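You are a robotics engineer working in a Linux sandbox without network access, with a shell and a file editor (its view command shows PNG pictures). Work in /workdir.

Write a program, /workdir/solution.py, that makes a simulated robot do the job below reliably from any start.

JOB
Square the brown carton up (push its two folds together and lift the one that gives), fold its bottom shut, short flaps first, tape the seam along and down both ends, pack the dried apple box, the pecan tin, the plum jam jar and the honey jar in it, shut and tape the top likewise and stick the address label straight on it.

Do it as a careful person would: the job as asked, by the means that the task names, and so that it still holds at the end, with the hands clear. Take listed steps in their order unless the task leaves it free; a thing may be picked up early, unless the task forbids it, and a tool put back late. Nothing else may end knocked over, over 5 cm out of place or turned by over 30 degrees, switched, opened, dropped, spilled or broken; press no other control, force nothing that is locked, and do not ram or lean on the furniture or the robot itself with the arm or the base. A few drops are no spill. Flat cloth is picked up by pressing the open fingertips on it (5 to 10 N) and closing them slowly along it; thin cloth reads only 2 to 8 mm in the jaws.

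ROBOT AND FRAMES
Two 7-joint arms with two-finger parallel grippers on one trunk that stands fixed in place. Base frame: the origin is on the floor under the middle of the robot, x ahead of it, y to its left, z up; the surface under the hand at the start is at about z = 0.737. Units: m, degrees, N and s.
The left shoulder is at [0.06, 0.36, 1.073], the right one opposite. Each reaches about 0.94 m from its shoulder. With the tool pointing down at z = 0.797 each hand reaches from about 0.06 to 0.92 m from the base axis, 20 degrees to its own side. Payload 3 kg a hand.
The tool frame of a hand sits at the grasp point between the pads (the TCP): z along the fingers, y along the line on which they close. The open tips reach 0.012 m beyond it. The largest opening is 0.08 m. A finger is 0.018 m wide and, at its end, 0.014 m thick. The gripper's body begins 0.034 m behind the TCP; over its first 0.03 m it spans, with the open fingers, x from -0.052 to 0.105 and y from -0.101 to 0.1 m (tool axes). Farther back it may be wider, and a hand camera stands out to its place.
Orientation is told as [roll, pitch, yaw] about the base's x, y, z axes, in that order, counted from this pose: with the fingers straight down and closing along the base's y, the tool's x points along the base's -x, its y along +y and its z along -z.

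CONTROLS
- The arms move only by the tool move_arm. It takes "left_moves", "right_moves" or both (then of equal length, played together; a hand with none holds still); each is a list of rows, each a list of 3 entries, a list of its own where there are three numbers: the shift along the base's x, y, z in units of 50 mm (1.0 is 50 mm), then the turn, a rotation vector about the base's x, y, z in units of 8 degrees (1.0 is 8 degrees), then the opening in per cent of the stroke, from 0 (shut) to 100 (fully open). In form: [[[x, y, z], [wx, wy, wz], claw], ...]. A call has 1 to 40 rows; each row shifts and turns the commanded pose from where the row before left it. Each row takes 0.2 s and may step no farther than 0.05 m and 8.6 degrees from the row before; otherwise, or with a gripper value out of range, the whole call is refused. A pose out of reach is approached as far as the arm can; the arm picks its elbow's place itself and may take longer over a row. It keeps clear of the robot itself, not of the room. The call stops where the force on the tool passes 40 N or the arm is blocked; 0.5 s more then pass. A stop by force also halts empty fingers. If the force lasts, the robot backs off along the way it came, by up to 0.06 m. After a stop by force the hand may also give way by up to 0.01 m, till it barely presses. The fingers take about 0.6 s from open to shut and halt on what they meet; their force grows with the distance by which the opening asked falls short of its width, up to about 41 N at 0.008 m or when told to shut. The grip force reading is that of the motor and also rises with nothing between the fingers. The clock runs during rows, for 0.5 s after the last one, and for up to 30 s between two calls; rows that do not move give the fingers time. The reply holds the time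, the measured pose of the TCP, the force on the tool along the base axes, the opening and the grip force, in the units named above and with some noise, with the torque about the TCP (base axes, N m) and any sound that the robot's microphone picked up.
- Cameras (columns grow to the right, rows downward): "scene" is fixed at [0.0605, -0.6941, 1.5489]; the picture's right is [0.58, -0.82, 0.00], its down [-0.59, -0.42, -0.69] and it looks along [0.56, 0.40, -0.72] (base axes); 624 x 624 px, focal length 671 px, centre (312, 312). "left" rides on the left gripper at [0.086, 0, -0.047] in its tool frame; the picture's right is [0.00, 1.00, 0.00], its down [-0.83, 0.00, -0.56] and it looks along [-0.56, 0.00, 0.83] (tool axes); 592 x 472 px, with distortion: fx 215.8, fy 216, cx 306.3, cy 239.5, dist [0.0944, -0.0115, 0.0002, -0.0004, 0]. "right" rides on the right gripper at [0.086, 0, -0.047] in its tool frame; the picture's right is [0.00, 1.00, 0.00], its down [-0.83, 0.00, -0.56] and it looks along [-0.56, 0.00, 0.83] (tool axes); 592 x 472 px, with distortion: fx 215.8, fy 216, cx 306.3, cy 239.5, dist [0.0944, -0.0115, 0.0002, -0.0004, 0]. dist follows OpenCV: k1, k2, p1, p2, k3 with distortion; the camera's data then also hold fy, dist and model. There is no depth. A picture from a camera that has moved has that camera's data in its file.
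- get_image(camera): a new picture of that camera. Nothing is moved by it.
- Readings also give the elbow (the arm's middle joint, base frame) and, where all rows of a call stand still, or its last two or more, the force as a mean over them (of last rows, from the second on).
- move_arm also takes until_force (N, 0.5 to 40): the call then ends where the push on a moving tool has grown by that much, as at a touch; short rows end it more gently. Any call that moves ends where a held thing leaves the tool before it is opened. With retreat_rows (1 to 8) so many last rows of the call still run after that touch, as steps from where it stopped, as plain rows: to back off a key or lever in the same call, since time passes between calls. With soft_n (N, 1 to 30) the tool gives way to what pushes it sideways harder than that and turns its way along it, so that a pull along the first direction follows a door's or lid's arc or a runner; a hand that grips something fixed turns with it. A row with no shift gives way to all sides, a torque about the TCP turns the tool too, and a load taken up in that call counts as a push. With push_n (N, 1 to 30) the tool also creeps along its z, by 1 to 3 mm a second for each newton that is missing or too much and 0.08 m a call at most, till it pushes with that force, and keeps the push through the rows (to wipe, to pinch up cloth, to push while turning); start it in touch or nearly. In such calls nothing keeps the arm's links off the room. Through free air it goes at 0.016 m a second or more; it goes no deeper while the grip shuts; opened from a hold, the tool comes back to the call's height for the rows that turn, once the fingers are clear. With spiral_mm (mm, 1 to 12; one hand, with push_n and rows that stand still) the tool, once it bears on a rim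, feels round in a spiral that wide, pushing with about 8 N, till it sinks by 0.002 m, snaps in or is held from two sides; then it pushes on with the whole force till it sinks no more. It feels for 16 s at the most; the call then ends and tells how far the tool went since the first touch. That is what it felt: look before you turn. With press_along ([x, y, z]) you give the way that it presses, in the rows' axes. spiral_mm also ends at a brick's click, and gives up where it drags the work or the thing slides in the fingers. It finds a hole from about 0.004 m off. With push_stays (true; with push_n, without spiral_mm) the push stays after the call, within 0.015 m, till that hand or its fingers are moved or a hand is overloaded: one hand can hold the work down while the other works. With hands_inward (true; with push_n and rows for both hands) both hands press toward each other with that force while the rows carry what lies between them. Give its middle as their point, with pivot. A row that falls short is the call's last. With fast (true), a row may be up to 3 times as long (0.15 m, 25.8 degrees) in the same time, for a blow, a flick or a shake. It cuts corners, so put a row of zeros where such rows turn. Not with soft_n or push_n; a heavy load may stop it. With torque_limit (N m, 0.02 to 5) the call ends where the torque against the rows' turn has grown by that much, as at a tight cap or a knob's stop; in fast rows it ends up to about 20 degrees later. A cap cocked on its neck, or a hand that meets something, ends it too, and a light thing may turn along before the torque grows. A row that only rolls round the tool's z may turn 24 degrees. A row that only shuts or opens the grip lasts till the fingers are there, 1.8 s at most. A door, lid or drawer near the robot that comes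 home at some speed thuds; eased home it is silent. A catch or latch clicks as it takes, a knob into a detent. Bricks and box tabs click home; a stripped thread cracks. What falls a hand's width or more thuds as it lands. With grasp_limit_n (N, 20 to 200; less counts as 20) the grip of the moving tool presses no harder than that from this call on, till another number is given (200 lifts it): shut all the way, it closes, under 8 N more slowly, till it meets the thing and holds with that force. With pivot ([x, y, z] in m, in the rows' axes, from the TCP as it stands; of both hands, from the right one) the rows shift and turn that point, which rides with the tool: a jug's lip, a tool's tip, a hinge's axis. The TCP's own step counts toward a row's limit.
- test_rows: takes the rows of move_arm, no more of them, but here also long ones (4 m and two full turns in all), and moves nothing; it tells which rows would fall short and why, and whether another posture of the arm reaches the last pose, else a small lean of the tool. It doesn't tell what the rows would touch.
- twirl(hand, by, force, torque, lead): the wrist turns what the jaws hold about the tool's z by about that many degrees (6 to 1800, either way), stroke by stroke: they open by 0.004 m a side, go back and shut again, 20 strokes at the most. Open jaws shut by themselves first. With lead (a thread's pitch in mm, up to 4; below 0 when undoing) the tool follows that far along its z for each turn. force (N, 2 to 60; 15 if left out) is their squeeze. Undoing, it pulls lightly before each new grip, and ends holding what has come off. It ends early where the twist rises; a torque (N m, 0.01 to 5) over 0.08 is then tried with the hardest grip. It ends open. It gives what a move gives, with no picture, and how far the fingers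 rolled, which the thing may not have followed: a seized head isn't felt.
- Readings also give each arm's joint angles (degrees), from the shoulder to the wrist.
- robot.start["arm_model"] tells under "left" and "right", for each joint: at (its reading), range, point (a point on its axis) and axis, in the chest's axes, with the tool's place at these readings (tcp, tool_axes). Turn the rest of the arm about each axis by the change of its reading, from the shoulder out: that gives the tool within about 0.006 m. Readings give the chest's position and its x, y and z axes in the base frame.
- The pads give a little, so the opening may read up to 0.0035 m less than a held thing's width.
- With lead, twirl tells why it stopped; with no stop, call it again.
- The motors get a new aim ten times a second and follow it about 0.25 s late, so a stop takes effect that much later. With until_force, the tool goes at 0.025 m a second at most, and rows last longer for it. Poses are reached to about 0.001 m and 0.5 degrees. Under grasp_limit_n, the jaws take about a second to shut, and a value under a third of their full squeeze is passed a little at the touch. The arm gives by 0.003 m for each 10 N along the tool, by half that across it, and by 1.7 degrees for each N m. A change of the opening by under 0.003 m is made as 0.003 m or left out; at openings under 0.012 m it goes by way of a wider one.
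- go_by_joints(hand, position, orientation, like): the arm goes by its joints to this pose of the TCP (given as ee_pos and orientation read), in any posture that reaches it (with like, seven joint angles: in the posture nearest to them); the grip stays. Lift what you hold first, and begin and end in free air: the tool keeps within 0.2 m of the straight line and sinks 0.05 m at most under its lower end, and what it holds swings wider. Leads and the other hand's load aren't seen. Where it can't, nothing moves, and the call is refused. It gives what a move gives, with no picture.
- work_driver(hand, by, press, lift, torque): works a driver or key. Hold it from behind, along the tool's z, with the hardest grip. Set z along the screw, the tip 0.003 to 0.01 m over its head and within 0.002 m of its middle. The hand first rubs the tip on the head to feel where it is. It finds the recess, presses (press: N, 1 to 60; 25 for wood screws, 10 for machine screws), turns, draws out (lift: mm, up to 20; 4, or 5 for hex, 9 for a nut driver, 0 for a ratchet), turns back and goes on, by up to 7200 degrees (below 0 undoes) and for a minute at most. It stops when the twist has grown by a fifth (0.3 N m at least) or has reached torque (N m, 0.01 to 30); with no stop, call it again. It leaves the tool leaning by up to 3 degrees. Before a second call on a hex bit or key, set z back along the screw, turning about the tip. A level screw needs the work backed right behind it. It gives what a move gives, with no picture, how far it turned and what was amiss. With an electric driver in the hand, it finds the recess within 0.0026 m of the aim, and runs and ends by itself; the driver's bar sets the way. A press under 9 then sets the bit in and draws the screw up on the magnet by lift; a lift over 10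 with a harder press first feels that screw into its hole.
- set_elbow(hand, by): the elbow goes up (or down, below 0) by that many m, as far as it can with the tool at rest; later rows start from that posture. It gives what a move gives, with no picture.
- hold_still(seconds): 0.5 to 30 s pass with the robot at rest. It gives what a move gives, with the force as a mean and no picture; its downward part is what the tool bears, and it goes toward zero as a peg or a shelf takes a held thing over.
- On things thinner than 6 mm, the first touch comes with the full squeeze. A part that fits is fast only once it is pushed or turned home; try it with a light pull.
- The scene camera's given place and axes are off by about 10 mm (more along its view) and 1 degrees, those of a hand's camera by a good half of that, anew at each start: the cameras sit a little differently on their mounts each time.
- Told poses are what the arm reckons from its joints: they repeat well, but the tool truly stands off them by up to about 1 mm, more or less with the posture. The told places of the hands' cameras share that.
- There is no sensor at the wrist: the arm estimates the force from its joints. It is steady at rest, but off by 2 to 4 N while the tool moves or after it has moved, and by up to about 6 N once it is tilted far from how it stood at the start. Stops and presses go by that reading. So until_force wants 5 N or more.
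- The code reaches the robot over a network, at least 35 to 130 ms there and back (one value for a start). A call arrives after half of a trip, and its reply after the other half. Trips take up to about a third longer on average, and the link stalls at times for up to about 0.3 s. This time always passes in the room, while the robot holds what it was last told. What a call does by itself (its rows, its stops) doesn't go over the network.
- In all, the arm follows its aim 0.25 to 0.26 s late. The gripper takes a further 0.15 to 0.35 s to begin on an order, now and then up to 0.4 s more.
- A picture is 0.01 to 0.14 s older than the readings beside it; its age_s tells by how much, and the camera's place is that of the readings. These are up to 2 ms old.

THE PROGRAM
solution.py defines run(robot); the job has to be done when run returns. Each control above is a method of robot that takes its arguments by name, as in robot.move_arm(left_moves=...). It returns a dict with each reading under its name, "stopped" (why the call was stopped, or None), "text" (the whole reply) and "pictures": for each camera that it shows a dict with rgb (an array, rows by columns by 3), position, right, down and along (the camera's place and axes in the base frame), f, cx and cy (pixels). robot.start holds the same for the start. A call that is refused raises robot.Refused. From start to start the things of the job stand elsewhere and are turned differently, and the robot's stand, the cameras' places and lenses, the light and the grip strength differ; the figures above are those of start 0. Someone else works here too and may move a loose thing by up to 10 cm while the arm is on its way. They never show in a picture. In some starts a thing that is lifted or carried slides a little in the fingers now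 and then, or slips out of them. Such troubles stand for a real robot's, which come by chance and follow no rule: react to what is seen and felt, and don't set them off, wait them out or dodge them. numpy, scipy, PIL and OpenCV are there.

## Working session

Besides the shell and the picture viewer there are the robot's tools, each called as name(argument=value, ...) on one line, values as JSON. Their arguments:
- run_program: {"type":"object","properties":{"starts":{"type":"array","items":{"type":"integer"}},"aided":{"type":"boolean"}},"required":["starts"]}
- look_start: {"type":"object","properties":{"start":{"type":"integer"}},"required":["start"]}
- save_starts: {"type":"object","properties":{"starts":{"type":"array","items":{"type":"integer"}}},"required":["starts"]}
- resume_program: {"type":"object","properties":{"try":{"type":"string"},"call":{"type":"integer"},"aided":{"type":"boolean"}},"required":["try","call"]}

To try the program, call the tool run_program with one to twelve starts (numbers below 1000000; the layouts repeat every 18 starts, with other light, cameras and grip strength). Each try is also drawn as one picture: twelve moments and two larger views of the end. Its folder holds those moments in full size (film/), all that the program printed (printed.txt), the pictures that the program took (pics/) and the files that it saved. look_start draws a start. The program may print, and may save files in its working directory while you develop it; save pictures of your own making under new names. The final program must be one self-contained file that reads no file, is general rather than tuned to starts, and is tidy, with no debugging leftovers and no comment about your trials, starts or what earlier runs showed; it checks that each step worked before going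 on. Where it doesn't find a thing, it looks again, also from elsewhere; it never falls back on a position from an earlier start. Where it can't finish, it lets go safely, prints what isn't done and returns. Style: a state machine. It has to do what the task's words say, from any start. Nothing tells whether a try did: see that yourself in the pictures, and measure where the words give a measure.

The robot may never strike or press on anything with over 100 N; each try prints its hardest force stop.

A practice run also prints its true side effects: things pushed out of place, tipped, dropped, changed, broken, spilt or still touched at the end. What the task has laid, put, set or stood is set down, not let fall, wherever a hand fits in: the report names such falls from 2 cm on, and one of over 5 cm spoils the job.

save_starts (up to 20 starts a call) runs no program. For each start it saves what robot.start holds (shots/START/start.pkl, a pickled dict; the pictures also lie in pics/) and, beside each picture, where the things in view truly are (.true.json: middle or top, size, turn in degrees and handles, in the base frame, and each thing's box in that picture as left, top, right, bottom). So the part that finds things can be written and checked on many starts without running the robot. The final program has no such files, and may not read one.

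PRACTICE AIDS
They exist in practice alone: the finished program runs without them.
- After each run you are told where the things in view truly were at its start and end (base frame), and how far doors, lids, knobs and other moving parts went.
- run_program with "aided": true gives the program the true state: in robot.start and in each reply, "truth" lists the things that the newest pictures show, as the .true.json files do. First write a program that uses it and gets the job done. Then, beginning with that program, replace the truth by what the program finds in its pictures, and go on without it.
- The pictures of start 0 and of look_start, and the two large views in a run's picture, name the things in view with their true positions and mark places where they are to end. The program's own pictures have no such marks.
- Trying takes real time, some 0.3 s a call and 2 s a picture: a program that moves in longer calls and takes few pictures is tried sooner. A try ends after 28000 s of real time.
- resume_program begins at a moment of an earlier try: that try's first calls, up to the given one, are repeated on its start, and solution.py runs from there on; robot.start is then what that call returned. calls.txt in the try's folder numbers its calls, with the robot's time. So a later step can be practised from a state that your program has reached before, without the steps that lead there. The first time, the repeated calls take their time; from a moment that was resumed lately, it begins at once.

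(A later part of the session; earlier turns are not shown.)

```bash
cd /workdir && ls src tools exp && wc -l src/*.py && cat src/e_poses.py
```

```text
exp:
base0.py
dev.py
drop.py
e1.py
e10.py
e11.py
e12.py
e13.py
e14.py
e15.py
e16.py
e17.py
e18.py
e19.py
e2.py
e20.py
e21.py
e22.py
e23.py
e24.py
e25.py
e26.py
e27.py
e28.py
e3.py
e30.py
e4.py
e5.py
e6.py
e7.py
e8.py
e9.py
final_080.py
gundrop.py
inspect.py
slip.py
src_080
tip.py
tip2.py

src:
a_base.py
b_shapes.py
c_vision.py
d_things.py
e_poses.py
f_plan.py
g_arms.py
h_worker.py
i_job.py
z_dev.py

tools:
bind.py
build.sh
cam.py
ed.py
guess.py
guess2.py
hues.py
inside.py
jars.py
jarset.py
kin.py
l.sh
last.sh
leaf.py
lib.py
lying.py
lyingset.py
mont.py
moved.py
nudge.py
outl.py
pics.py
plansim.py
seeall.py
sh.py
show.sh
slip.sh
sq.sh
st.py
sum.sh
tabs.py
tip.py
truth.py
    87 src/a_base.py
    59 src/b_shapes.py
   271 src/c_vision.py
   171 src/d_things.py
   161 src/e_poses.py
   220 src/f_plan.py
   108 src/g_arms.py
   371 src/h_worker.py
   741 src/i_job.py
   109 src/z_dev.py
  2298 total

# --------------------------------------------------------------------------- tool poses
# A pose is (place, axes). These are given in the carton's frame: the origin is on the
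# table under its middle and x runs along its seam (to the right while it lies, else ahead).

TIP, HALF_FINGER, FINGER_OUT = 0.012, 0.009, 0.047
HALF_LENGTH, HALF_WIDTH = LENGTH / 2 + BOARD, WIDTH / 2 + BOARD
TUBE = 0.271
BOTTOM_HINGE, TOP_HINGE = 0.187, 0.103
STOP_AT, SQUARE_SHIFT, FLIP_SHIFT = -0.212, 0.08, -0.02
SQUARED_AT = STOP_AT + SQUARE_SHIFT + LENGTH / 2
GUN_GRASP = (vec(-0.088, -0.027, 0.029), tool(-Z, -X))
ROLLER, ROLLER_RADIUS = vec(0.1055, -0.06, 0.029), 0.012


def raised(pose, height):
    return pose[0] + Z * height, pose[1]


def backed(pose, way):
    return pose[0] - pose[1][:, 2] * way, pose[1]


def by_tips(point, axes):
    return point - axes[:, 2] * TIP, axes


def fold_stop(lean, shift, shear=0, rise=0.0):
    """The left fingers as a stop at the fold that stays on the table, or some way up the wall that rises from it."""
    axes = tool(leaning(X, lean), -X)
    point = vec(STOP_AT + shift, 0, 0.0025 + 0.016 * sin(lean) + 0.002 * (shear > 10))
    if rise:
        point = vec(STOP_AT + shift, 0, BOARD) + rot(Y, -shear) @ vec(rise, 0, BOARD)
    return by_tips(point + axes[:, 0] * HALF_FINGER, axes)


def fold_lift(shear, squeeze, lean, shift=0.0):
    """The right fingers against the fold that rises."""
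    axes = tool(leaning(X, lean), X)
    fold = vec(STOP_AT + LENGTH + shift, 0, BOARD) + (WIDTH - squeeze) * vec(cos(shear), 0, sin(shear))
    proud = BOARD * max(sin(shear - lean), sin(lean))
    return fold + axes @ vec(HALF_FINGER + proud, 0, -0.003), axes


def clamp(hand, point, camera, half):
    """The pads against a wall from the side, pointing a little down where both can still touch."""
    inward, lean = -SIDE[hand] * Y, -12 * camera[2]
    axes = tool(inward * cos(lean) + camera * sin(lean), camera)
    return by_tips(point - inward * (half + HALF_FINGER * abs(sin(lean))), axes)


def stand_clamp(hand, turned, lift=0.0, gap=0.0):
    """The lying tube held by its short walls and turned until its near end is up."""
    spin = rot(Y, turned)
    middle = Z * (TUBE / 2 * sin(turned) + HALF_WIDTH * cos(turned) + lift)
    pose = clamp(hand, middle + spin @ vec(-0.01, 0, 0.058), spin @ -X, HALF_LENGTH + gap)
    return Frame((0, 0, 90), 0)(pose)[0]


def flip_clamp(hand, turned, lift=0.0, gap=0.0):
    """The carton held by its long walls, turned end over end and brought a little nearer."""
    spin = rot(Y, turned)
    middle = vec(FLIP_SHIFT * turned / 180, 0, HALF_LENGTH * sin(turned) + 0.094 * abs(cos(turned)) + lift)
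    return clamp(hand, middle + spin @ (Z * 0.011), spin @ -Z, HALF_WIDTH + gap)


def short_pair(hand, angle, radius):
    """The inner finger of an open hand on a short flap of the bottom."""
    out = -SIDE[hand] * X
    axes = tool(leaning(-out, 5), -Y)
    point = out * (0.122 - radius * sin(angle) + 0.007 * np.clip(3 * cos(angle), -1, 1))
    point = point + vec(0, 0.026, BOTTOM_HINGE - 0.002 + radius * cos(angle))
    return by_tips(point + axes[:, 1] * np.sign(axes[:, 1] @ out) * FINGER_OUT, axes)


def flap_pinch(side, hinge, camera):
    return vec(0, side * 0.087, hinge + 0.074), tool(-Z, camera)


def long_push(hand, hinge, angle, radius, lean=55):
    """The fingertips on the outside of the long flap on the hand's own side."""
    out = SIDE[hand] * Y
    axes, face = tool(leaning(-out, lean), Z), out * cos(angle) + Z * sin(angle)
    point = out * (0.087 - radius * sin(angle)) + Z * (hinge + radius * cos(angle))
    return by_tips(point + face * (BOARD / 2 + HALF_FINGER * abs(face @ axes[:, 0])), axes)


def flap_brace(angle, rise=0.0):
    """The left hand round the top's left flap, which is bent out by that angle."""
    bend = rot(X, -angle)
    return vec(0.025, 0.087, TOP_HINGE) + bend @ Z * (0.073 + rise), bend @ tool(leaning(X, 10), -X)


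def splay_push(angle, radius, lean=5):
    """The right fingertips on the inside of the top's right flap."""
    axes, face = tool(leaning(Y, lean), -Y), Y * cos(angle) - Z * sin(angle)
    point = vec(0, radius * sin(angle) - WIDTH / 2, LONG_WALL + radius * cos(angle))
    return by_tips(point + face * HALF_FINGER * abs(face @ axes[:, 0]), axes)


def short_push(end, angle, radius, lean=0):
    """The right fingers on a short flap of the top: first as a ramp on its edge, then with their tips."""
    axes, face = tool(leaning(end * X, lean), -X), end * X * cos(angle) + Z * sin(angle)
    point = vec(end * (0.12 - radius * sin(angle)), -0.026, 0.095 + radius * cos(angle)) + face * BOARD
    out = -end * axes[:, 0]
    if angle <= lean:
        return point + out * HALF_FINGER, axes
    return point + out * 0.008 * np.clip(3 * (face @ out), -1, 1) - axes[:, 2] * 0.011, axes


def short_hold(gap):
    """One right finger on the tip of each short flap."""
    return by_tips(vec(0, -0.025, TOP_HINGE - BOARD + gap), tool(-Z, -Y))


def seam_hold(top, gap):
    """One left finger on each long flap."""
    return vec(-0.05, 0, top + 0.016 + gap), rot(Z, -48) @ tool(leaning(X, 28), -X)


def edge_hold(top, gap):
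    """The left fingers on the top, over its left wall."""
    return vec(0, 0.07, top + 0.014 + gap), tool(leaning(-Y, 55), Z)


def gun_pose(x, z, slope, grasp=GUN_GRASP):
    """The right hand with the roller over the seam at (x, z) and the handle rising at that slope."""
    ahead = vec(cos(slope), 0, -sin(slope))
    gun = np.array([ahead, np.cross(-Y, ahead), -Y]).T
    return vec(x, 0, z) + gun @ (grasp[0] - ROLLER), gun @ grasp[1]


def rolling(x, z, facing, slope, grasp=GUN_GRASP):
    """The roller on the point (x, z) of a face, aimed deep enough to press it with about 7 N."""
    lever = 0.196 * sin(facing + slope - 170)
    off = ROLLER_RADIUS - max(0.0038, 0.002 + 0.208 * lever ** 2)
    return gun_pose(x + off * cos(facing), z + off * sin(facing), slope, grasp)


def box_grasp(height, turn, lean=0, offset=0.006):
    camera = heading(turn)
    return Z * height - camera * offset, tool(leaning(-camera, lean), camera)


def box_slot(end, along, height, lean=0):
    """The right hand across the open carton, with its camera to the left."""
    return vec(end * along, -0.027, height), rot(Y, lean) @ tool(-Z, Y)


def jar_slot(side, lean, height):
    return vec(0, side * (0.028 + 0.0008 * lean), height), tool(leaning(side * Y, lean), -side * Y)


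def label_pinch(along, height, camera):
    """In the label's frame: the fingers over and under its free end."""
    return vec(along - 0.054, 0, FEEDER_HEIGHT + height), tool(leaning(X, 57), camera)


def label_lay(along, height, lean, camera):
    return vec(along, 0.043, TOP_HINGE + BOARD / 2 + height), tool(leaning(X, lean), camera)
```

```bash
cd /workdir && cat src/h_worker.py
```

```text
# --------------------------------------------------------------------------- looking and handling

SURE = 0.62
OPEN, SHUT = (0, 0, 0, 0), (90, 90, 90, 90)
GRIP_FORCE = {APPLES: 20, PECANS: 30}
JAR_LEAN = {JAM: 15, HONEY: 5}


def bottom_up(right, left, short, shear=90):
    return resting(carton(shear, OPEN, (right, short, left, short)))


def claw_for(found):
    """The opening that lets the fingers down on both sides of one of the goods."""
    return (found.shape.size[1] + 0.013) / 0.0008


def is_tipped(name, found):
    return found.shape is not SHAPES[name][0]


def gun_grasp(found):
    return (vec(-0.094, 0.027, 0.027), GUN_GRASP[1]) if is_tipped(GUN, found) else GUN_GRASP


def upright(right, left, far, near):
    return resting(carton(90, SHUT, (right, far, left, near)))


class Worker:
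    """The skills that the steps of the job share."""

    def __init__(self, robot):
        self.arms = Arms(robot)
        self.room = Room(USUAL_TABLE, None)
        self.held, self.packed, self.packing = {}, [], False
        self.reserved = np.zeros((0, 3))

    @property
    def carton(self):
        return self.room.things[CARTON]

    def is_inside(self, point):
        """Whether the point lies in the carton while that stands open."""
        return self.packing and distance(self.carton.local(point), block(LENGTH, WIDTH, 1, z=-0.5)) < 0

    # ---- moving

    def body(self, hand, pose):
        """Points of the hand and of what it holds."""
        points = [hand_points(pose, self.arms.claw[hand])]
        if hand in self.held:
            _, found, grasp = self.held[hand]
            points.append(in_tool(solid_points(found.shape.bounds), grasp) @ pose[1].T + pose[0])
        return np.vstack(points)

    def route(self, hand, goal):
        """A way to the goal that rises as far as it must to pass over everything, and comes down slowly."""
        for height in np.arange(0, 0.46, 0.03):
            ends = [within_reach(hand, pose, self.room.table + height) for pose in (self.arms.pose(hand), goal)]
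            path = blend(hand, *ends)
            points = np.vstack([self.body(hand, pose) for pose in path])
            if min(self.room.clearance(points, self.room.things), points[:, 2].min() - self.room.table) > 0.02:
                break
        descent = np.linspace(path[-1][0], goal[0], 2 + int(norm(goal[0] - path[-1][0]) / 0.016))
        return path + [(place, goal[1]) for place in descent[1:]]

    def travel(self, goals, claw=None):
        """Take the hands to their goals together, or else one after the other."""
        if claw is not None:
            self.arms.claw.update({hand: claw for hand in goals if hand not in self.held})
        step = 0.03 if any(hand in self.held for hand in goals) else 0.04
        self.arms.raise_elbows(goals)
        try:
            self.arms.move({hand: self.route(hand, goal) for hand, goal in goals.items()}, step)
        except FellShort:
            for hand, goal in goals.items():
                if self.arms.twisted(hand, 90):
                    self.arms.move({hand: [within_reach(hand, self.arms.pose(hand), self.room.table + 0.38)]})
                    self.arms.by_joints(hand, HOME[hand], ELBOW_UP)
                self.arms.raise_elbows(goals)
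                self.arms.move({hand: self.route(hand, goal)}, step)
        self.arms.raise_elbows(goals)

    def park(self, *hands):
        away = [hand for hand in hands if norm(self.arms.pose(hand)[0] - HOME[hand][0]) > 0.02]
        if away:
            self.travel({hand: HOME[hand] for hand in away})
        for hand in away:
            if self.arms.twisted(hand, 20):
                self.arms.by_joints(hand, HOME[hand], ELBOW_UP)

    def make_way(self, *working):
        self.park(*(hand for hand in HANDS if hand not in working))

    def approach(self, claw=None, **goals):
        """Travel to poses that are given in the carton's frame."""
        self.travel({hand: self.carton(goal)[0] for hand, goal in goals.items()}, claw)

    def reach_across(self, pose):
        """Bring the left hand near a level pose at the carton, in the posture that keeps its wrist off the table."""
        pose = within_reach("left", backed(self.carton(pose)[0], 0.1), self.room.table + 0.25)
        self.park(*HANDS)
        with contextlib.suppress(Trouble):
            self.arms.by_joints("left", pose, [40, 25, 0, 110, 120, 55, float(90 * pose[1][2, 0] - 65)])

    def go(self, left=(), right=(), **options):
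        """Move through poses that are given in the carton's frame."""
        paths = {hand: self.carton(*poses) for hand, poses in zip(HANDS, (left, right)) if poses}
        return self.arms.move(paths, **options)

    def both(self, pose_of, stages, **options):
        self.go(*([pose_of(hand, *stage) for stage in stages] for hand in HANDS), **options)

    def lift(self, hand, height, **options):
        self.arms.move({hand: [raised(self.arms.pose(hand), height)]}, **options)

    # ---- looking

    def look(self, target, away, **angles):
        """Pictures of the target, by each named hand from its (yaw, tilt)."""
        self.make_way(*angles, *self.held)
        with contextlib.suppress(FellShort):
            self.travel({hand: viewpoint(hand, target, away, *angle) for hand, angle in angles.items()}, claw=100)
        return [self.arms.view(hand) for hand in angles]

    def overview(self):
        sights = zip(HANDS, (0.08, -0.42))
        self.travel({hand: viewpoint(hand, vec(0.64, y, self.room.table), 0.48, 0, 18) for hand, y in sights}, claw=100)
        return [self.arms.view(hand) for hand in HANDS]

    def match(self, name, views, near=None, within=0.12):
        """The best match of the thing in the views, anywhere on the table or near a place."""
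        places = self.room.places(0.01)
        if near is not None:
            places = places[np.linalg.norm((places - near)[:, :2], axis=1) < within]
        for other in self.room.others(name, *GOODS[len(self.packed):], self.packing and CARTON):
            for part in self.room.things[other].blocks:
                gaps = distance(places + Z * (self.room.table + 0.02), part)
                places = places[gaps > (0.02 if other == GUN else -0.008)]
        for view in views if self.packing else ():
            view.into(placed([block(LENGTH, WIDTH, 0, z=TOP_HINGE)], self.carton.pose, self.room.table))
        upright, *tipped = (shape.find(views, self.room.table, places) for shape in SHAPES[name])
        for found in tipped:
            found.trust *= 0.88
        return max([upright, *tipped], key=lambda found: found.trust)

    def locate(self, name, views=()):
        """Find the thing in the views, or else where it was, where it seems to be and all over the table."""
        def sight_of(found):
            hand = min(HANDS, key=lambda hand: norm(found.origin + 0.15 * Y - SHOULDER[hand]))
            return hand, *found.origin[:2], bearing(found.origin - SHOULDER[hand])

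        sights = [("left", 0.6, 0.08, -35), ("right", 0.62, -0.5, 10), ("right", 0.68, -0.2, 70),
                  ("left", 0.72, 0.05, -80), ("right", 0.5, -0.25, -60), ("left", 0.5, 0.2, 30)]
        if name not in (*GOODS, LABEL):
            sights.insert(2, ("right", 0.6, -0.75, -35))
            sights.sort(key=lambda sight: sight[0] == "left")
        if self.packing:
            sights.insert(0, ("right", *self.carton.pose - Z * 90))
        if name in self.room.things:
            sights.insert(0, sight_of(self.room.things[name]))
        likeliest = 0.4
        while True:
            found = self.match(name, views) if views else None
            if found and found.trust > SURE:
                self.room.things[name] = found
                return found
            if found and found.trust > likeliest:
                likeliest = found.trust + 0.05
                sights.insert(1, sight_of(found))
            if not sights:
                raise Trouble(f"the {name} is nowhere to be seen")
            hand, x, y, yaw = sights.pop(0)
            views = self.look(vec(x, y, self.room.table), 0.38, **{hand: (yaw, 10)})

    def confirm(self, name, hand):
        """Look at the thing from where the hand is, or else from elsewhere; returns whether it has stayed in place."""
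        before = self.room.things[name]
        found = self.match(name, [self.arms.view(hand)], before.origin)
        self.room.things[name] = found = found if found.trust > SURE else self.locate(name)
        return np.allclose(found.shape.size, before.shape.size) and norm(found.origin - before.origin) < 0.012

    def look_at_carton(self, height, yaw=55, tilt=33):
        angles = {hand: (-SIDE[hand] * yaw, tilt) for hand in HANDS if hand not in self.held}
        return self.look(self.carton.at(0, 0, height / 2), 0.42, **angles)

    def see_carton(self, model, guesses, slack, views=None):
        """Fit the carton's pose and a model's angles, from the guess that covers it best; returns the angles."""
        table, expected = self.room.table, self.carton.pose

        def fitted(pose, angles):
            return fit(views, lambda x: placed(model(*x[3:]), x, table), [*pose, *angles], [0.01, 0.01, 4, *slack],
                       "card", "table paper", (16, 8, 4, 3))

        def covered(pose, angles):
            solid = placed(model(*angles), pose, table)
            return sum((3 * view.mask("card dark orange") - 2 * view.valid)[view.cover(solid)].sum() for view in views)

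        for sight in ((), (80, 38), (42, 48)):
            views = views or self.look_at_carton(corners_of(model(*guesses[0]))[:, 2].max(), *sight)
            fits = [fitted(expected, guesses[0])]
            if fits[0][1] < 0.6:
                poses = grid(span(expected[0], 0.15, 0.015), span(expected[1], 0.15, 0.015), span(expected[2], 42, 7))
                for angles in guesses:
                    probes = [(solid_points(model(*angles))[::5] * 0.95, "card", 1)]
                    fits.append(fitted(search(views, probes, poses, table)[0], angles))
            pose = max(fits, key=lambda f: f[1])[0][:3]
            best, edges = fitted(pose, guesses[np.argmax([covered(pose, angles) for angles in guesses])])
            if edges > 0.45:
                self.note_carton(model(*best[3:]), best, edges)
                return best[3:]
            views = None
        raise Trouble("the carton does not look as it should")

    def note_carton(self, solid, pose, trust=1.0):
        low, high = corners_of(solid).min(0), corners_of(solid).max(0)
        shape = Shape(solid, [], [], "card", bounds=[slab(low, *np.diag(high - low))])
        self.room.things[CARTON] = Found(shape, pose, self.room.table, trust)

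    # ---- picking and placing

    def fits(self, hand, pose, claw, name):
        """The room to spare for the hand in this pose, at the named thing."""
        spare = min(ease(hand, *pose), ease(hand, *backed(pose, 0.07)))
        if spare < 0:
            return spare - 0.1
        points, others = hand_points(pose, claw), self.room.others(name)
        if self.is_inside(pose[0]):
            others.remove(CARTON)
            spare = min(spare, *(room_inside(self.carton.local(points - way * pose[1][:, 2])) for way in (0, 0.08)))
        return min(spare, points[:len(PALM), 2].min() - self.room.table, self.room.clearance(points, others))

    def grasps(self, name, found, hand, packing=False, room=0.003):
        """The grasps, in the thing's frame, that this hand has room for; the best come first."""
        top, is_round = found.shape.size[2], len(found.shape.turns) == 1
        if name in JAR_LEAN:
            heights = [top - (0.011 if is_round else 0.02)]
            offsets = [0] if is_round else span(0, 0.012, 0.012)
            slants = [(JAR_LEAN[name], 0)] if packing else [*itertools.product((0, 7, 15, -15, -30, -45), offsets)]
        else:
            heights = [top - 0.008, top - 0.004]
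            slants = [(0, 0.006)] if packing else [*itertools.product((0, 12, -12), span(0, 0.02, 0.01)), (-28, 0.018)]
        rated = []
        for height, turn, (lean, offset) in itertools.product(heights, range(0, 360, 10 if is_round else 180), slants):
            grasp = box_grasp(height, turn, lean, offset)
            pose, = found(grasp)
            spare = self.fits(hand, pose, claw_for(found), name)
            fuss = abs(lean) + 300 * (abs(offset) + height) + abs(wrist_angle(hand, *pose)) / 20
            if spare > room:
                rated.append((fuss / 5000 - min(spare, 0.015), grasp))
        return [grasp for _, grasp in sorted(rated, key=lambda r: r[0])]

    def take(self, name, hand, choose):
        """Pick the thing up with the grasp that choose gives for it; on the table, look again just before."""
        def hover(height, claw):
            found = self.room.things[name]
            grasp = choose(found)
            self.make_way(hand)
            self.travel({hand: backed(found(grasp)[0], height)}, claw)
            return found, grasp

        inside = self.is_inside(self.room.things[name].origin)
        for _ in range(1 if inside else 5):
            found, _ = hover(0.08, 100)
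            if not (inside or self.confirm(name, hand)):
                continue
            width, claw = (0.022, 60) if name == GUN else (found.shape.size[1], claw_for(found))
            found, grasp = hover(0.06, claw)
            pose, = found(grasp)
            short = 0
            if self.arms.move({hand: [pose]}, 0.01, until_force=12):
                short = norm(self.arms.pose(hand)[0] - pose[0])
            if short <= (0 if name == GUN else 0.005):
                self.arms.grip(hand, 0, grasp_limit_n=GRIP_FORCE.get(name, 200))
                if abs(self.arms.opening(hand) - width) < 0.005:
                    self.held[hand] = name, self.room.things.pop(name), backed(grasp, short)
                    self.arms.move({hand: [backed(pose, 0.03)]}, 0.01)
                    return self.held[hand][2]
                self.arms.grip(hand, claw, grasp_limit_n=200)
            self.arms.move({hand: [backed(pose, 0.08)]}, 0.02)
        raise Trouble(f"the fingers do not get round the {name}")

    def release(self, hand, claw=88):
        self.arms.grip(hand, claw, grasp_limit_n=200)
        return self.held.pop(hand)

    def put(self, hand, pose):
        """Set what the hand holds down on the table at pose (x, y, yaw)."""
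        name, found, grasp = self.held[hand]
        there = Found(found.shape, pose, self.room.table, found.trust)
        goal, = there(grasp)
        self.travel({hand: backed(goal, 0.03)})
        self.arms.move({hand: [goal]}, 0.005, until_force=14)
        self.release(hand, 60 if name == GUN else 88)
        self.room.things[name] = there
        self.arms.move({hand: [backed(goal, 0.07)]})

    def free_place(self, name, found, hand, grasp, for_packing):
        """Where the thing could be set down out of the way, if asked so that the right hand can pack it."""
        room, corners = self.room, solid_points(found.shape.bounds)
        places = room.places(0.02, 0.06)
        places = places[reach(hand, places + Z * (room.table + 0.1), DOWN) > -0.05]
        poses = (places[:, None] + grid([0], [0], found.yaw + vec(0, 45, -45, 90, -90))).reshape(-1, 3)
        points = np.array([placed([corners], pose, room.table)[0] for pose in poses])
        gaps = room.clearance(points, room.others(name))
        left, right = (np.linalg.norm((poses - SHOULDER[h])[:, :2], axis=1) > 0.76 for h in HANDS)
        cost = np.linalg.norm((poses - found.pose) * (1, 1, 0.0004), axis=1) + 0.6 * left + 0.3 * right
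        for gap, kept in ((0.04, 0.025), (0.02, 0.025), (0.012, 0.012)):
            for pose in poses[np.argsort(cost)][gaps[np.argsort(cost)] > gap]:
                there = Found(found.shape, pose, room.table, found.trust)
                if (distance(self.reserved, there.blocks[0]).min(initial=1) > kept
                        and self.fits(hand, there(grasp)[0], 88, name) > kept / 3
                        and (not for_packing or self.grasps(name, there, "right", packing=True, room=0.01))):
                    return pose
        return None

    def shift_good(self, name, for_packing=False):
        """Move one of the goods to a free place; returns whether a hand could."""
        def carry(hand, room):
            def plan(found):
                for grasp in self.grasps(name, found, hand, room=room)[:3]:
                    place = self.free_place(name, found, hand, grasp, for_packing)
                    if place is not None:
                        return grasp, place
                raise Trouble(f"there is no room to move the {name}")

            try:
                plan(self.room.things[name])
            except Trouble:
                return False
            room -= 0.003
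            self.take(name, hand, lambda found: plan(found)[0])
            self.put(hand, plan(self.held[hand][1])[1])
            return True

        if self.is_inside(self.room.things[name].origin):
            return carry("right", -0.002)
        return (any(carry(hand, 0.003) for hand in HANDS) or name not in JAR_LEAN and self.pull_out(name)
                or any(carry(hand, -0.003) for hand in HANDS))

    def pull_out(self, name):
        """Slide a box by its top to where the fingers can get round it; returns whether a hand could."""
        found, room = self.room.things[name], self.room
        holds = [(hand, box_grasp(found.shape.size[2] + TIP + 0.002, turn, lean, offset)) for hand in HANDS
                 for turn in (90, 270, 60, 120, 240, 300) for lean in (0, 12, -12) for offset in (0, 0.01, -0.01)]
        hand, hold = max(holds, key=lambda way: min(0.012, self.fits(way[0], found(way[1])[0], 30, name)))
        for far, way in itertools.product((0.05, 0.08, 0.11, 0.14), range(0, 360, 15)):
            path = [Found(found.shape, pose, room.table, 1) for pose in
                    np.linspace(found.pose, found.pose + far * heading(way), 5)[1:]]
            if (distance(path[-1].origin, room.top) < -0.06
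                    and all(room.clearance(solid_points(f.blocks), room.others(name)) > 0
                            and self.fits(hand, f(hold)[0], 30, name) > 0.002 for f in path)
                    and self.grasps(name, path[-1], hand, room=0.008)):
                self.make_way(hand)
                self.slide(hand, found, hold, path[-1].pose, 8, 30)
                room.things[name] = path[-1]
                return True
        return False

    def slide(self, hand, found, grasp, goal, force, claw):
        """Press the pads on the thing and slide it over the table to goal (x, y, yaw)."""
        self.travel({hand: raised(found(grasp)[0], 0.04)}, claw)
        self.arms.move({hand: found(grasp)}, 0.015)
        self.arms.press(hand, force)
        way = [Frame(pose, self.room.table)(grasp)[0] for pose in np.linspace(found.pose, goal, 9)[1:]]
        self.arms.aim[hand] = found(grasp)[0]
        self.arms.move({hand: way}, 0.008, touching=True, push_n=force, press_along=[0, 0, -1])
        self.lift(hand, 0.06)
```

```bash
cd /workdir && sed -n 1,420p src/i_job.py
```

```text
# --------------------------------------------------------------------------- the job

class Job(Worker):
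    """A state machine: each state does one step, checks it and names the state that follows."""

    STEPS = {
        "survey": "find the things",
        "lay_out": "make room for the carton",
        "square": "square the carton up",
        "stand": "stand it bottom up",
        "fold_bottom_short": "fold the bottom's short flaps",
        "turn": "turn it for taping",
        "fold_bottom_long": "fold the bottom's long flaps",
        "tape_bottom": "tape the bottom",
        "flip": "turn it upright",
        "splay": "open it for packing",
        "pack": "pack the goods",
        "check_packed": "see that they are all in",
        "fold_top_short": "fold the top's short flaps",
        "fold_top_long": "fold the top's long flaps",
        "tape_top": "tape the top",
        "label": "lay the label on",
        "press_label": "press the label down",
    }
    MOST_VISITS = {"lay_out": 14, "square": 12, "tape_bottom": 8, "pack": 20, "check_packed": 10, "tape_top": 8}

    def __init__(self, robot):
        super().__init__(robot)
        self.squaring, self.closing = squaring_sweep(), closing_sweep()
        self.spot = self.squared = self.gun_place = None
        self.shear, self.bends = 2, 0
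        self.visits = dict.fromkeys(self.STEPS, 0)

    def run(self, state="survey"):
        while state != "done":
            self.visits[state] += 1
            try:
                if self.visits[state] > self.MOST_VISITS.get(state, 5):
                    return self.give_up(state)
                if self.held:
                    raise Trouble("a hand is not free")
                state = getattr(self, state)()
            except (Trouble, ValueError) as trouble:
                print(f"Trying to {self.STEPS[state]}: {trouble}")
                self.recover()
        self.park(*HANDS)
        print("The carton is packed, taped and labelled.")

    def recover(self):
        """Back both hands off, put down what they still hold and take them out of the way."""
        for action, hand in itertools.product((self.back_off, self.clear_away), HANDS):
            try:
                action(hand)
            except Trouble as trouble:
                print(f"Backing off: {trouble}")

    def back_off(self, hand):
        place, axes = self.arms.pose(hand)
        if hand not in self.held and self.arms.claw[hand] == 0:
            self.arms.grip(hand, 40, grasp_limit_n=200)
        if place[2] < self.room.table + 0.25:
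            self.arms.move({hand: [(place - 0.03 * axes[:, 2] + 0.01 * Z, axes)]}, 0.015)

    def clear_away(self, hand):
        if hand in self.held:
            self.arms.grip(hand, 0)
            if self.arms.opening(hand) > 0.015:
                self.put(hand, self.held[hand][1].pose)
            else:
                name, found, _ = self.release(hand)
                below = [*self.arms.pose(hand)[0][:2], found.yaw]
                self.room.things[name] = Found(found.shape, below, self.room.table, 0)
        self.park(hand)

    def give_up(self, state):
        self.recover()
        left = list(self.STEPS)[list(self.STEPS).index(state):]
        print("Not done: " + "; ".join(self.STEPS[step] for step in left))

    # ---- getting ready

    def survey(self):
        """Find the flat carton, calibrate the cameras on it, feel the table's height and map the things."""
        views = self.overview()
        probes = [(np.vstack([frame(0.37, 0.235, 0.01, 3), frame(0.2, 0.1, 0.01, 2)]), "card", 0.5),
                  (frame(0.45, 0.315, 0, 3), "not card", 0.5)]
        poses = grid(span(0.62, 0.26, 0.02), span(-0.25, 0.4, 0.02), span(-90, 48, 6))
        flat = lying_carton(2)
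        pose, _ = fit(views, lambda x: placed(flat, x, USUAL_TABLE), search(views, probes, poses, USUAL_TABLE)[0],
                      (0.02, 0.02, 5), "card", reaches=(14, 8))
        middle = vec(min(pose[0], 0.62), pose[1], USUAL_TABLE)
        for angles in ((75, 25), (0, 38), (-75, 25)):
            views += self.look(middle, 0.43, right=angles)
        for aside, angles in ((0.05, (-100, 30)), (0.03, (-50, 40)), (0.15, (10, 25))):
            views += self.look(middle + Y * aside, 0.46, left=angles)
        self.map_room(views, pose, 0.01)
        self.feel_table()
        self.map_room(views, self.carton.pose, 0.0001)
        return "lay_out"

    def map_room(self, views, pose, table_slack):
        flat, left, right = lying_carton(2), *self.arms.cameras.values()

        def model(x):
            left.mount, right.mount = x[4:10], x[10:]
            return placed(flat, x, x[3])

        slack = [0.02, 0.02, 5, table_slack] + [0.005, 0.005, 0.01, 0.7, 0.7, 0.7] * 2
        best, edges = fit(views, model, [*pose, self.room.table, *np.zeros(12)], slack, "card", reaches=(12, 6, 3, 3))
        model(best)
        if edges < 0.5:
            raise Trouble("the flat carton is not in view")
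        self.room = Room(best[3], table_outline(views, best[3]))
        self.note_carton(flat, best)
        self.locate(LEAFLET, views[2:6])
        self.gun_place = self.locate(GUN, views[1:5])
        for name in (LABEL, *GOODS):
            self.locate(name, [views[0], views[5], views[7]])

    def feel_table(self):
        room = self.room
        places = room.places(0.02, 0.05) + Z * (room.table + TIP)
        places = places[np.argsort(np.linalg.norm(places - self.carton.origin, axis=1))]
        pose = next(((place, DOWN) for place in places if self.fits("right", (place, DOWN), 0, None) > 0.02), None)
        if pose is None:
            raise Trouble("there is no free place on the table")
        self.park("left")
        self.travel({"right": raised(pose, 0.03)}, claw=0)
        self.arms.move({"right": [raised(pose, 0.01)]}, 0.01)
        if not self.arms.move({"right": [raised(pose, -0.015)]}, 0.0015, until_force=8):
            raise Trouble("the table is not where it seemed to be")
        self.arms.press("right", 10)
        room.table = self.arms.pose("right")[0][2] - TIP
        self.lift("right", 0.08)

    def best_spot(self, sweep, spots, cost):
        spare, in_way = self.room.margins(sweep, spots)
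        return spots[np.argmax(20 * np.minimum(spare, 0.022) - 0.03 * in_way - cost)]

    def cut_off(self, name):
        """Whether the carton on the work spot would keep both hands from a thing that one can take now."""
        carton, found = self.carton, self.room.things[name]
        self.note_carton(upright(-52, 0, 0, 0), self.spot)
        later = any(self.grasps(name, found, hand) for hand in HANDS)
        self.room.things[CARTON] = carton
        return not later and any(self.grasps(name, found, hand, room=-0.003) for hand in HANDS)

    def make_room(self, *uses):
        """Move the goods out of the room that sweeps need at their spots, and from where they would be cut off."""
        room = self.room
        uses += (hand_points(GUN_GRASP), [room.things[GUN].pose]),
        self.reserved = np.vstack([placed([points], spot, room.table)[0] for points, spots in uses for spot in spots])
        for _ in range(6):
            middle = np.mean([room.things[name].origin for name in (LABEL, *GOODS) if name in room.things], 0)
            views = self.look(middle, 0.42, left=(-30, 12))
            gaps = {name: distance(self.reserved, self.locate(name, views).blocks[0]).min() for name in GOODS}
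            if not any([self.shift_good(name) for name in reversed(GOODS) if gaps[name] < 0.006 or self.cut_off(name)]):
                break
        if min(gaps.values()) < 0:
            raise Trouble("the goods cannot be moved out of the way")

    def lay_out(self):
        """Choose where to work, clear that room and slide the flat carton there."""
        self.see_carton(lambda: lying_carton(2), [()], ())
        here = self.carton.pose
        spots = grid(span(0.58, 0.14, 0.01), span(-0.22, 0.22, 0.01), span(5, 25, 2.5))
        self.spot = self.best_spot(self.closing, spots, 0.002 * np.abs(spots[:, 2] - 5))
        spots = grid(span(here[0], 0.14, 0.02), span(here[1], 0.16, 0.02), span(here[2], 35, 5))
        good_enough = self.room.margins(self.squaring, here[None])[0][0] > 0.012 - 0.003 * self.visits["lay_out"]
        there = here if good_enough else self.best_spot(
            self.squaring, spots, np.linalg.norm((spots - here) * (1, 1, 0.004), axis=1))
        self.squared = Frame(there, 0).moved(SQUARED_AT).pose
        self.make_room((solid_points(lying_carton(2)), np.linspace(here, there, 5)[1:]), (self.squaring.points, [there]),
                       (solid_points([block(0.25, 0.18, 0)]), np.linspace(self.squared, self.spot, 9)),
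                       (self.closing.points, [self.spot]))
        if norm(there - here) == 0:
            return "square"
        self.park("left")
        self.slide("right", self.carton, (vec(-0.015, 0, 0.027), tool(-Z, -Y)), there, 12, 100)
        self.note_carton(lying_carton(2), there)
        return "lay_out"

    # ---- squaring

    def square(self):
        """Open the flat tube, then bend it past square, so that it springs back to square."""
        self.shear, = self.see_carton(lying_carton, [(shear,) for shear in (self.shear, 2, 20, 45, 70, 90)], [6])
        if self.shear > 88.5 - self.bends:
            return "stand"
        if self.shear < 6 and norm((self.carton.moved(SQUARED_AT).pose - self.squared)[:2]) > 0.025:
            return "lay_out"
        flat = self.carton.moved(WIDTH / 2 * (1 - cos(self.shear)))
        if self.shear < 70:
            shift = np.clip(flat.local(self.squared)[0] - SQUARED_AT + SQUARE_SHIFT, 0.01, SQUARE_SHIFT)
            self.open_tube(flat, shift)
            self.bend_tube(flat, shift, stopped=True)
        else:
            shift = 0.007
            self.park("left")
            self.travel({"right": raised(flat(fold_lift(self.shear - 3, 0, 35, shift))[0], 0.03)}, claw=50)
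            self.arms.move({"right": flat(fold_lift(self.shear, 0, 35, shift))}, 0.01)
            self.bend_tube(flat, shift, stopped=False)
        self.shear = 90
        return "square"

    def bend_tube(self, flat, shift, stopped):
        """Lead the upper right fold over to the left, pressing the tube on the table.

        Where the left hand stops the tube from sliding, it moves up the wall to stay there until past square.
        """
        def lead(shear, gap=0.002):
            paths = {"right": flat(raised(fold_lift(shear, 0.001, 35, shift), -depth))}
            if stopped and shear < 115:
                paths["left"] = flat(fold_stop(46, shift - gap, shear, 0.06))
            arms.move(paths, 0.01, touching=True)

        arms = self.arms
        depth = arms.press("right", 22 if stopped else 16)
        if stopped:
            arms.move({"left": flat(*(fold_stop(lean, shift - 0.011, self.shear, rise)
                                      for lean, rise in ((23, 0), (25, 0.025), (46, 0.06))))}, 0.01)
            depth -= 0.0015
            lead(85)
            depth += arms.press("right", 15)
        lead(95)
        depth += arms.press("right", 17) - 0.001
        with contextlib.suppress(FellShort):
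            lead(112, 0.04)
        self.note_carton(lying_carton(90), flat.moved(SQUARED_AT + shift - SQUARE_SHIFT).pose)
        self.park("left")
        arms.move({"right": flat(raised(fold_lift(125, 0.001, 35, shift), -0.026))}, 0.01)
        arms.press("right", 12)
        self.bends += 1
        arms.wait(6)
        arms.move({"right": flat(*(fold_lift(shear, -0.003, 35, shift) for shear in range(125, 74, -10)))}, 0.012,
                  touching=True)
        self.lift("right", 0.05)

    def open_tube(self, flat, shift):
        """Push the two folds together and lift the one that gives."""
        def fold(*stages, step):
            self.arms.move({"right": flat(*(fold_lift(*stage) for stage in stages))}, step)

        def stop(share):
            return fold_stop(np.interp(self.shear, (30, 40, 60, 77), (3, 5, 16, 23)), share * shift, self.shear)

        first = fold_lift(2, -0.015, 15)
        if self.shear > 6:
            first = fold_lift(self.shear, 0, np.clip(self.shear - 10, 15, 35), 0.02)
        goals = dict(zip(HANDS, flat(stop(0), first)))
        self.travel({hand: raised(goal, 0.06) for hand, goal in goals.items()}, claw=50)
        self.arms.move({hand: [goal] for hand, goal in goals.items()}, 0.02)
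        if self.shear <= 6:
            fold((2, 0.011, 15), step=0.003)
            fold((6, 0.013, 15), (10, 0.015, 15), step=0.005)
        elif self.shear < 30:
            fold((self.shear, 0.007, 15), step=0.005)
        if self.shear < 20:
            fold((20, 0.005, 15), step=0.01)
        rise = 0
        for shear, share in ((30, 0), (40, 0.375), (50, 0.75), (60, 1), (69, 1), (77, 1)):
            self.shear = max(shear, self.shear)
            poses = flat(stop(share), raised(fold_lift(self.shear, 0.001, min(35, self.shear - 8), share * shift), rise))
            self.arms.move({hand: [pose] for hand, pose in zip(HANDS, poses)}, 0.01)
            rise += max(0, self.arms.force("right")[2] - 16) / 4000

    def turn_in_clamp(self, clamp_pose, angle, lift, claw):
        """Clamp the carton between both hands, lift it, turn it about their line and set it down."""
        squeeze = {"push_n": 10, "hands_inward": True, "touching": True}
        self.reach_across(clamp_pose("left", 0))
        self.approach(claw=claw, **{hand: raised(clamp_pose(hand, 0, 0, 0.035), 0.06) for hand in HANDS})
        self.both(clamp_pose, [(0, 0.04, 0.012), (0, 0, 0.012)], step=0.02)
        self.arms.raise_elbows(HANDS)
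        self.both(clamp_pose, [(0,)], step=0.004)
        self.both(clamp_pose, [(0,)] * 8, **squeeze)
        turns = np.linspace(0, angle, angle // 8 + 2)
        with contextlib.suppress(FellShort):
            self.both(clamp_pose, [(0, 0.006), *((turned, lift) for turned in turns), (angle, 0.008)], step=0.025, **squeeze)
        self.both(clamp_pose, [(angle, 0.001)], step=0.003, **squeeze)
        self.both(clamp_pose, [(angle, 0.001, 0.02)], step=0.01)
        self.both(clamp_pose, [(angle, 0.05, 0.02), (angle, 0.07, 0.04)])

    def stand(self):
        def tube(standing, shear):
            return bottom_up(0, 0, 0, shear) if standing > 0.5 else lying_carton(shear)

        expected = int(self.carton.shape.size[2] > 0.2)
        if self.see_carton(tube, [(expected, 90), (1 - expected, 90)], (0.01, 3))[0] > 0.5:
            return "fold_bottom_short"
        self.turn_in_clamp(stand_clamp, 90, 0.014, 35)
        self.note_carton(bottom_up(0, 0, 0), self.carton.pose)
        return "stand"

    # ---- the bottom

    def fold_bottom_short(self):
        """Fold both short flaps well past level and hold them, so that they stay down."""
        self.see_carton(bottom_up, [(0, 0, 0, 90), (0, 0, 70, 90)], (2, 2, 2, 3))
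        self.approach(claw=100, **{hand: short_pair(hand, -10, 0.12) for hand in HANDS})
        self.both(short_pair, [(-12, 0.06)], step=0.02)
        self.both(short_pair, [(angle, 0.05) for angle in range(10, 116, 15)], step=0.015)
        self.both(short_pair, [(130, 0.045), (145, 0.042)], step=0.01)
        self.arms.wait(15)
        self.both(short_pair, [(125, 0.045), (100, 0.05), (70, 0.05), (10, 0.125)], step=0.02)
        return "turn"

    def turn(self):
        """Take a long flap and swing the carton to the work spot, with its seam pointing ahead."""
        if self.see_carton(bottom_up, [(0, 0, 87, 90), (0, 0, 0, 90)], (2, 2, 2, 3))[2] < 70:
            return "fold_bottom_short"
        if norm((self.carton.pose - self.spot) * (1, 1, 0.002)) < 0.004 * self.visits["turn"]:
            return "fold_bottom_long"
        frames = [Frame(pose, self.room.table) for pose in np.linspace(self.carton.pose, self.spot, 20)]
        pinch = max((flap_pinch(-1, BOTTOM_HINGE, camera) for camera in (X, -X)),
                    key=lambda pose: min(ease("right", *f(pose)[0]) for f in frames))
        self.park("left")
        self.approach(right=raised(pinch, 0.05), claw=40)
        self.go(right=[pinch], step=0.02)
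        self.arms.grip("right", 0, grasp_limit_n=200)
        self.arms.move({"right": [f(pinch)[0] for f in frames]}, 0.02)
        self.arms.grip("right", 40)
        self.lift("right", 0.06)
        self.note_carton(bottom_up(0, 0, 87), self.spot)
        return "turn"

    def push_long_flaps(self, hinge, stages):
        self.both(long_push, [(hinge, *stage) for stage in stages], step=0.015)

    def fold_bottom_long(self):
        if self.visits["fold_bottom_long"] > 1:
            self.see_carton(bottom_up, [(0, 0, 87), (53, 53, 87)], (6, 6, 2))
        self.approach(claw=100, **{hand: long_push(hand, BOTTOM_HINGE, -25, 0.12) for hand in HANDS})
        for angle in (-10, 10, 20, 30, 40):
            self.push_long_flaps(BOTTOM_HINGE, [(angle, 0.07)])
        self.push_long_flaps(BOTTOM_HINGE, [(50, 0.055), (65, 0.04), (80, 0.04), (90, 0.04)])
        self.set_long_flaps(BOTTOM_HINGE, 0.04)
        return "tape_bottom"

    def set_long_flaps(self, hinge, radius):
        """Hold the long flaps shut for a while, so that they spring back less."""
        self.push_long_flaps(hinge, [(94, radius)])
        self.arms.wait(10)
        self.push_long_flaps(hinge, [(80, radius), (60, radius), (40, radius), (0, 0.08), (-25, 0.12)])

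    def tape_bottom(self):
        return self.tape(BOTTOM_HINGE + BOARD / 2, lambda right, left: bottom_up(right, left, 88),
                         "fold_bottom_long", "tape_bottom", "flip")

    # ---- taping

    def tape(self, top, model, before, again, after):
        """Tape a seam unless it is taped, and lay the gun back as it lay; returns the state that follows."""
        flaps = min(self.see_carton(model, [(53, 53), (90, 90), (0, 0)], (6, 6)))
        taped, lost = self.visits[again] > 1 and self.tape_is_on(top), not self.room.things[GUN].trust
        if flaps < 35 and not taped:
            return before
        gun, place = self.locate(GUN), self.gun_place
        if gun.shape is STANDING_GUN:
            self.lay_gun_over(gun)
            return again
        astray = norm((gun.pose - place.pose)[:2]) + abs(wrap(gun.yaw - place.yaw)) / 600 > 0.025
        if taped and not (lost or astray or is_tipped(GUN, gun)):
            return after
        self.take(GUN, "right", gun_grasp)
        _, taken, _ = self.held["right"]
        moved_by_others = norm(taken.origin - gun.origin) > 0.03 and not (lost or astray)
        if moved_by_others:
            self.gun_place = taken
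        if is_tipped(GUN, taken):
            self.turn_gun_over()
        elif not taped:
            self.approach(right=gun_pose(0.155, top + 0.1, 97))
            grasp = self.see_held_gun()
            try:
                self.lay_tape(top, grasp)
            finally:
                self.withdraw_gun(top)
            self.note_carton(model(90, 90), self.carton.pose)
        self.park("left")
        self.put("right", self.gun_place.pose)
        return again

    def lay_gun_over(self, gun):
        """Take the standing gun by the top of its roll and tip it onto its side plate."""
        path = gun(*((Y * 0.026 + rot(X, -tip) @ vec(0, -0.026, 0.102), rot(X, -tip) @ DOWN) for tip in range(0, 51, 10)))
        self.make_way("right")
        self.travel({"right": raised(path[0], 0.04)}, claw=100)
        self.arms.move({"right": path[:1]}, 0.01)
        self.arms.grip("right", 0, grasp_limit_n=20)
        self.arms.move({"right": path}, 0.01)
        self.arms.grip("right", 100, grasp_limit_n=200)
        self.arms.move({"right": [backed(path[-1], 0.06)]}, 0.005)
        gun.trust = 0

    def turn_gun_over(self):
        """Hold the gun nose down; the left hand takes the handle's end, turns it round and hands it back."""
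        def level(place):
            return place, tool(heading(bearing(place - SHOULDER["right"]) + 55), Z)

        def hand_over(giver, taker, pose):
            arms.move({taker: [pose]}, 0.008)
            arms.grip(taker, 0)
            if abs(arms.opening(taker) - 0.022) > 0.005:
                raise Trouble(f"the {taker} hand has missed the tape gun's handle")
            arms.grip(giver, 70)
            arms.move({giver: [backed(arms.pose(giver), 0.05 if giver == "left" else 0.11)]}, 0.02)

        arms, room = self.arms, self.room
        places = [place for place in room.places(0.02, 0.09) + Z * (room.table + 0.38)
                  if min(ease("right", *level(place)), reach("left", place + 0.14 * Z, DOWN)) > 0.02]
        place, axes = level(max(places, key=lambda p: room.clearance(p[None] - 0.3 * Z, room.things)))
        before, after = ((place + 0.086 * Z, tool(-Z, side * axes[:, 2])) for side in (1, -1))
        self.travel({"right": (place, axes)})
        self.travel({"left": raised(before, 0.05)}, claw=70)
        hand_over("right", "left", before)
        arms.move({"left": blend("left", before, after)})
        hand_over("left", "right", (place - 0.006 * Z, axes))
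        self.held["right"] = GUN, self.gun_place, GUN_GRASP
```

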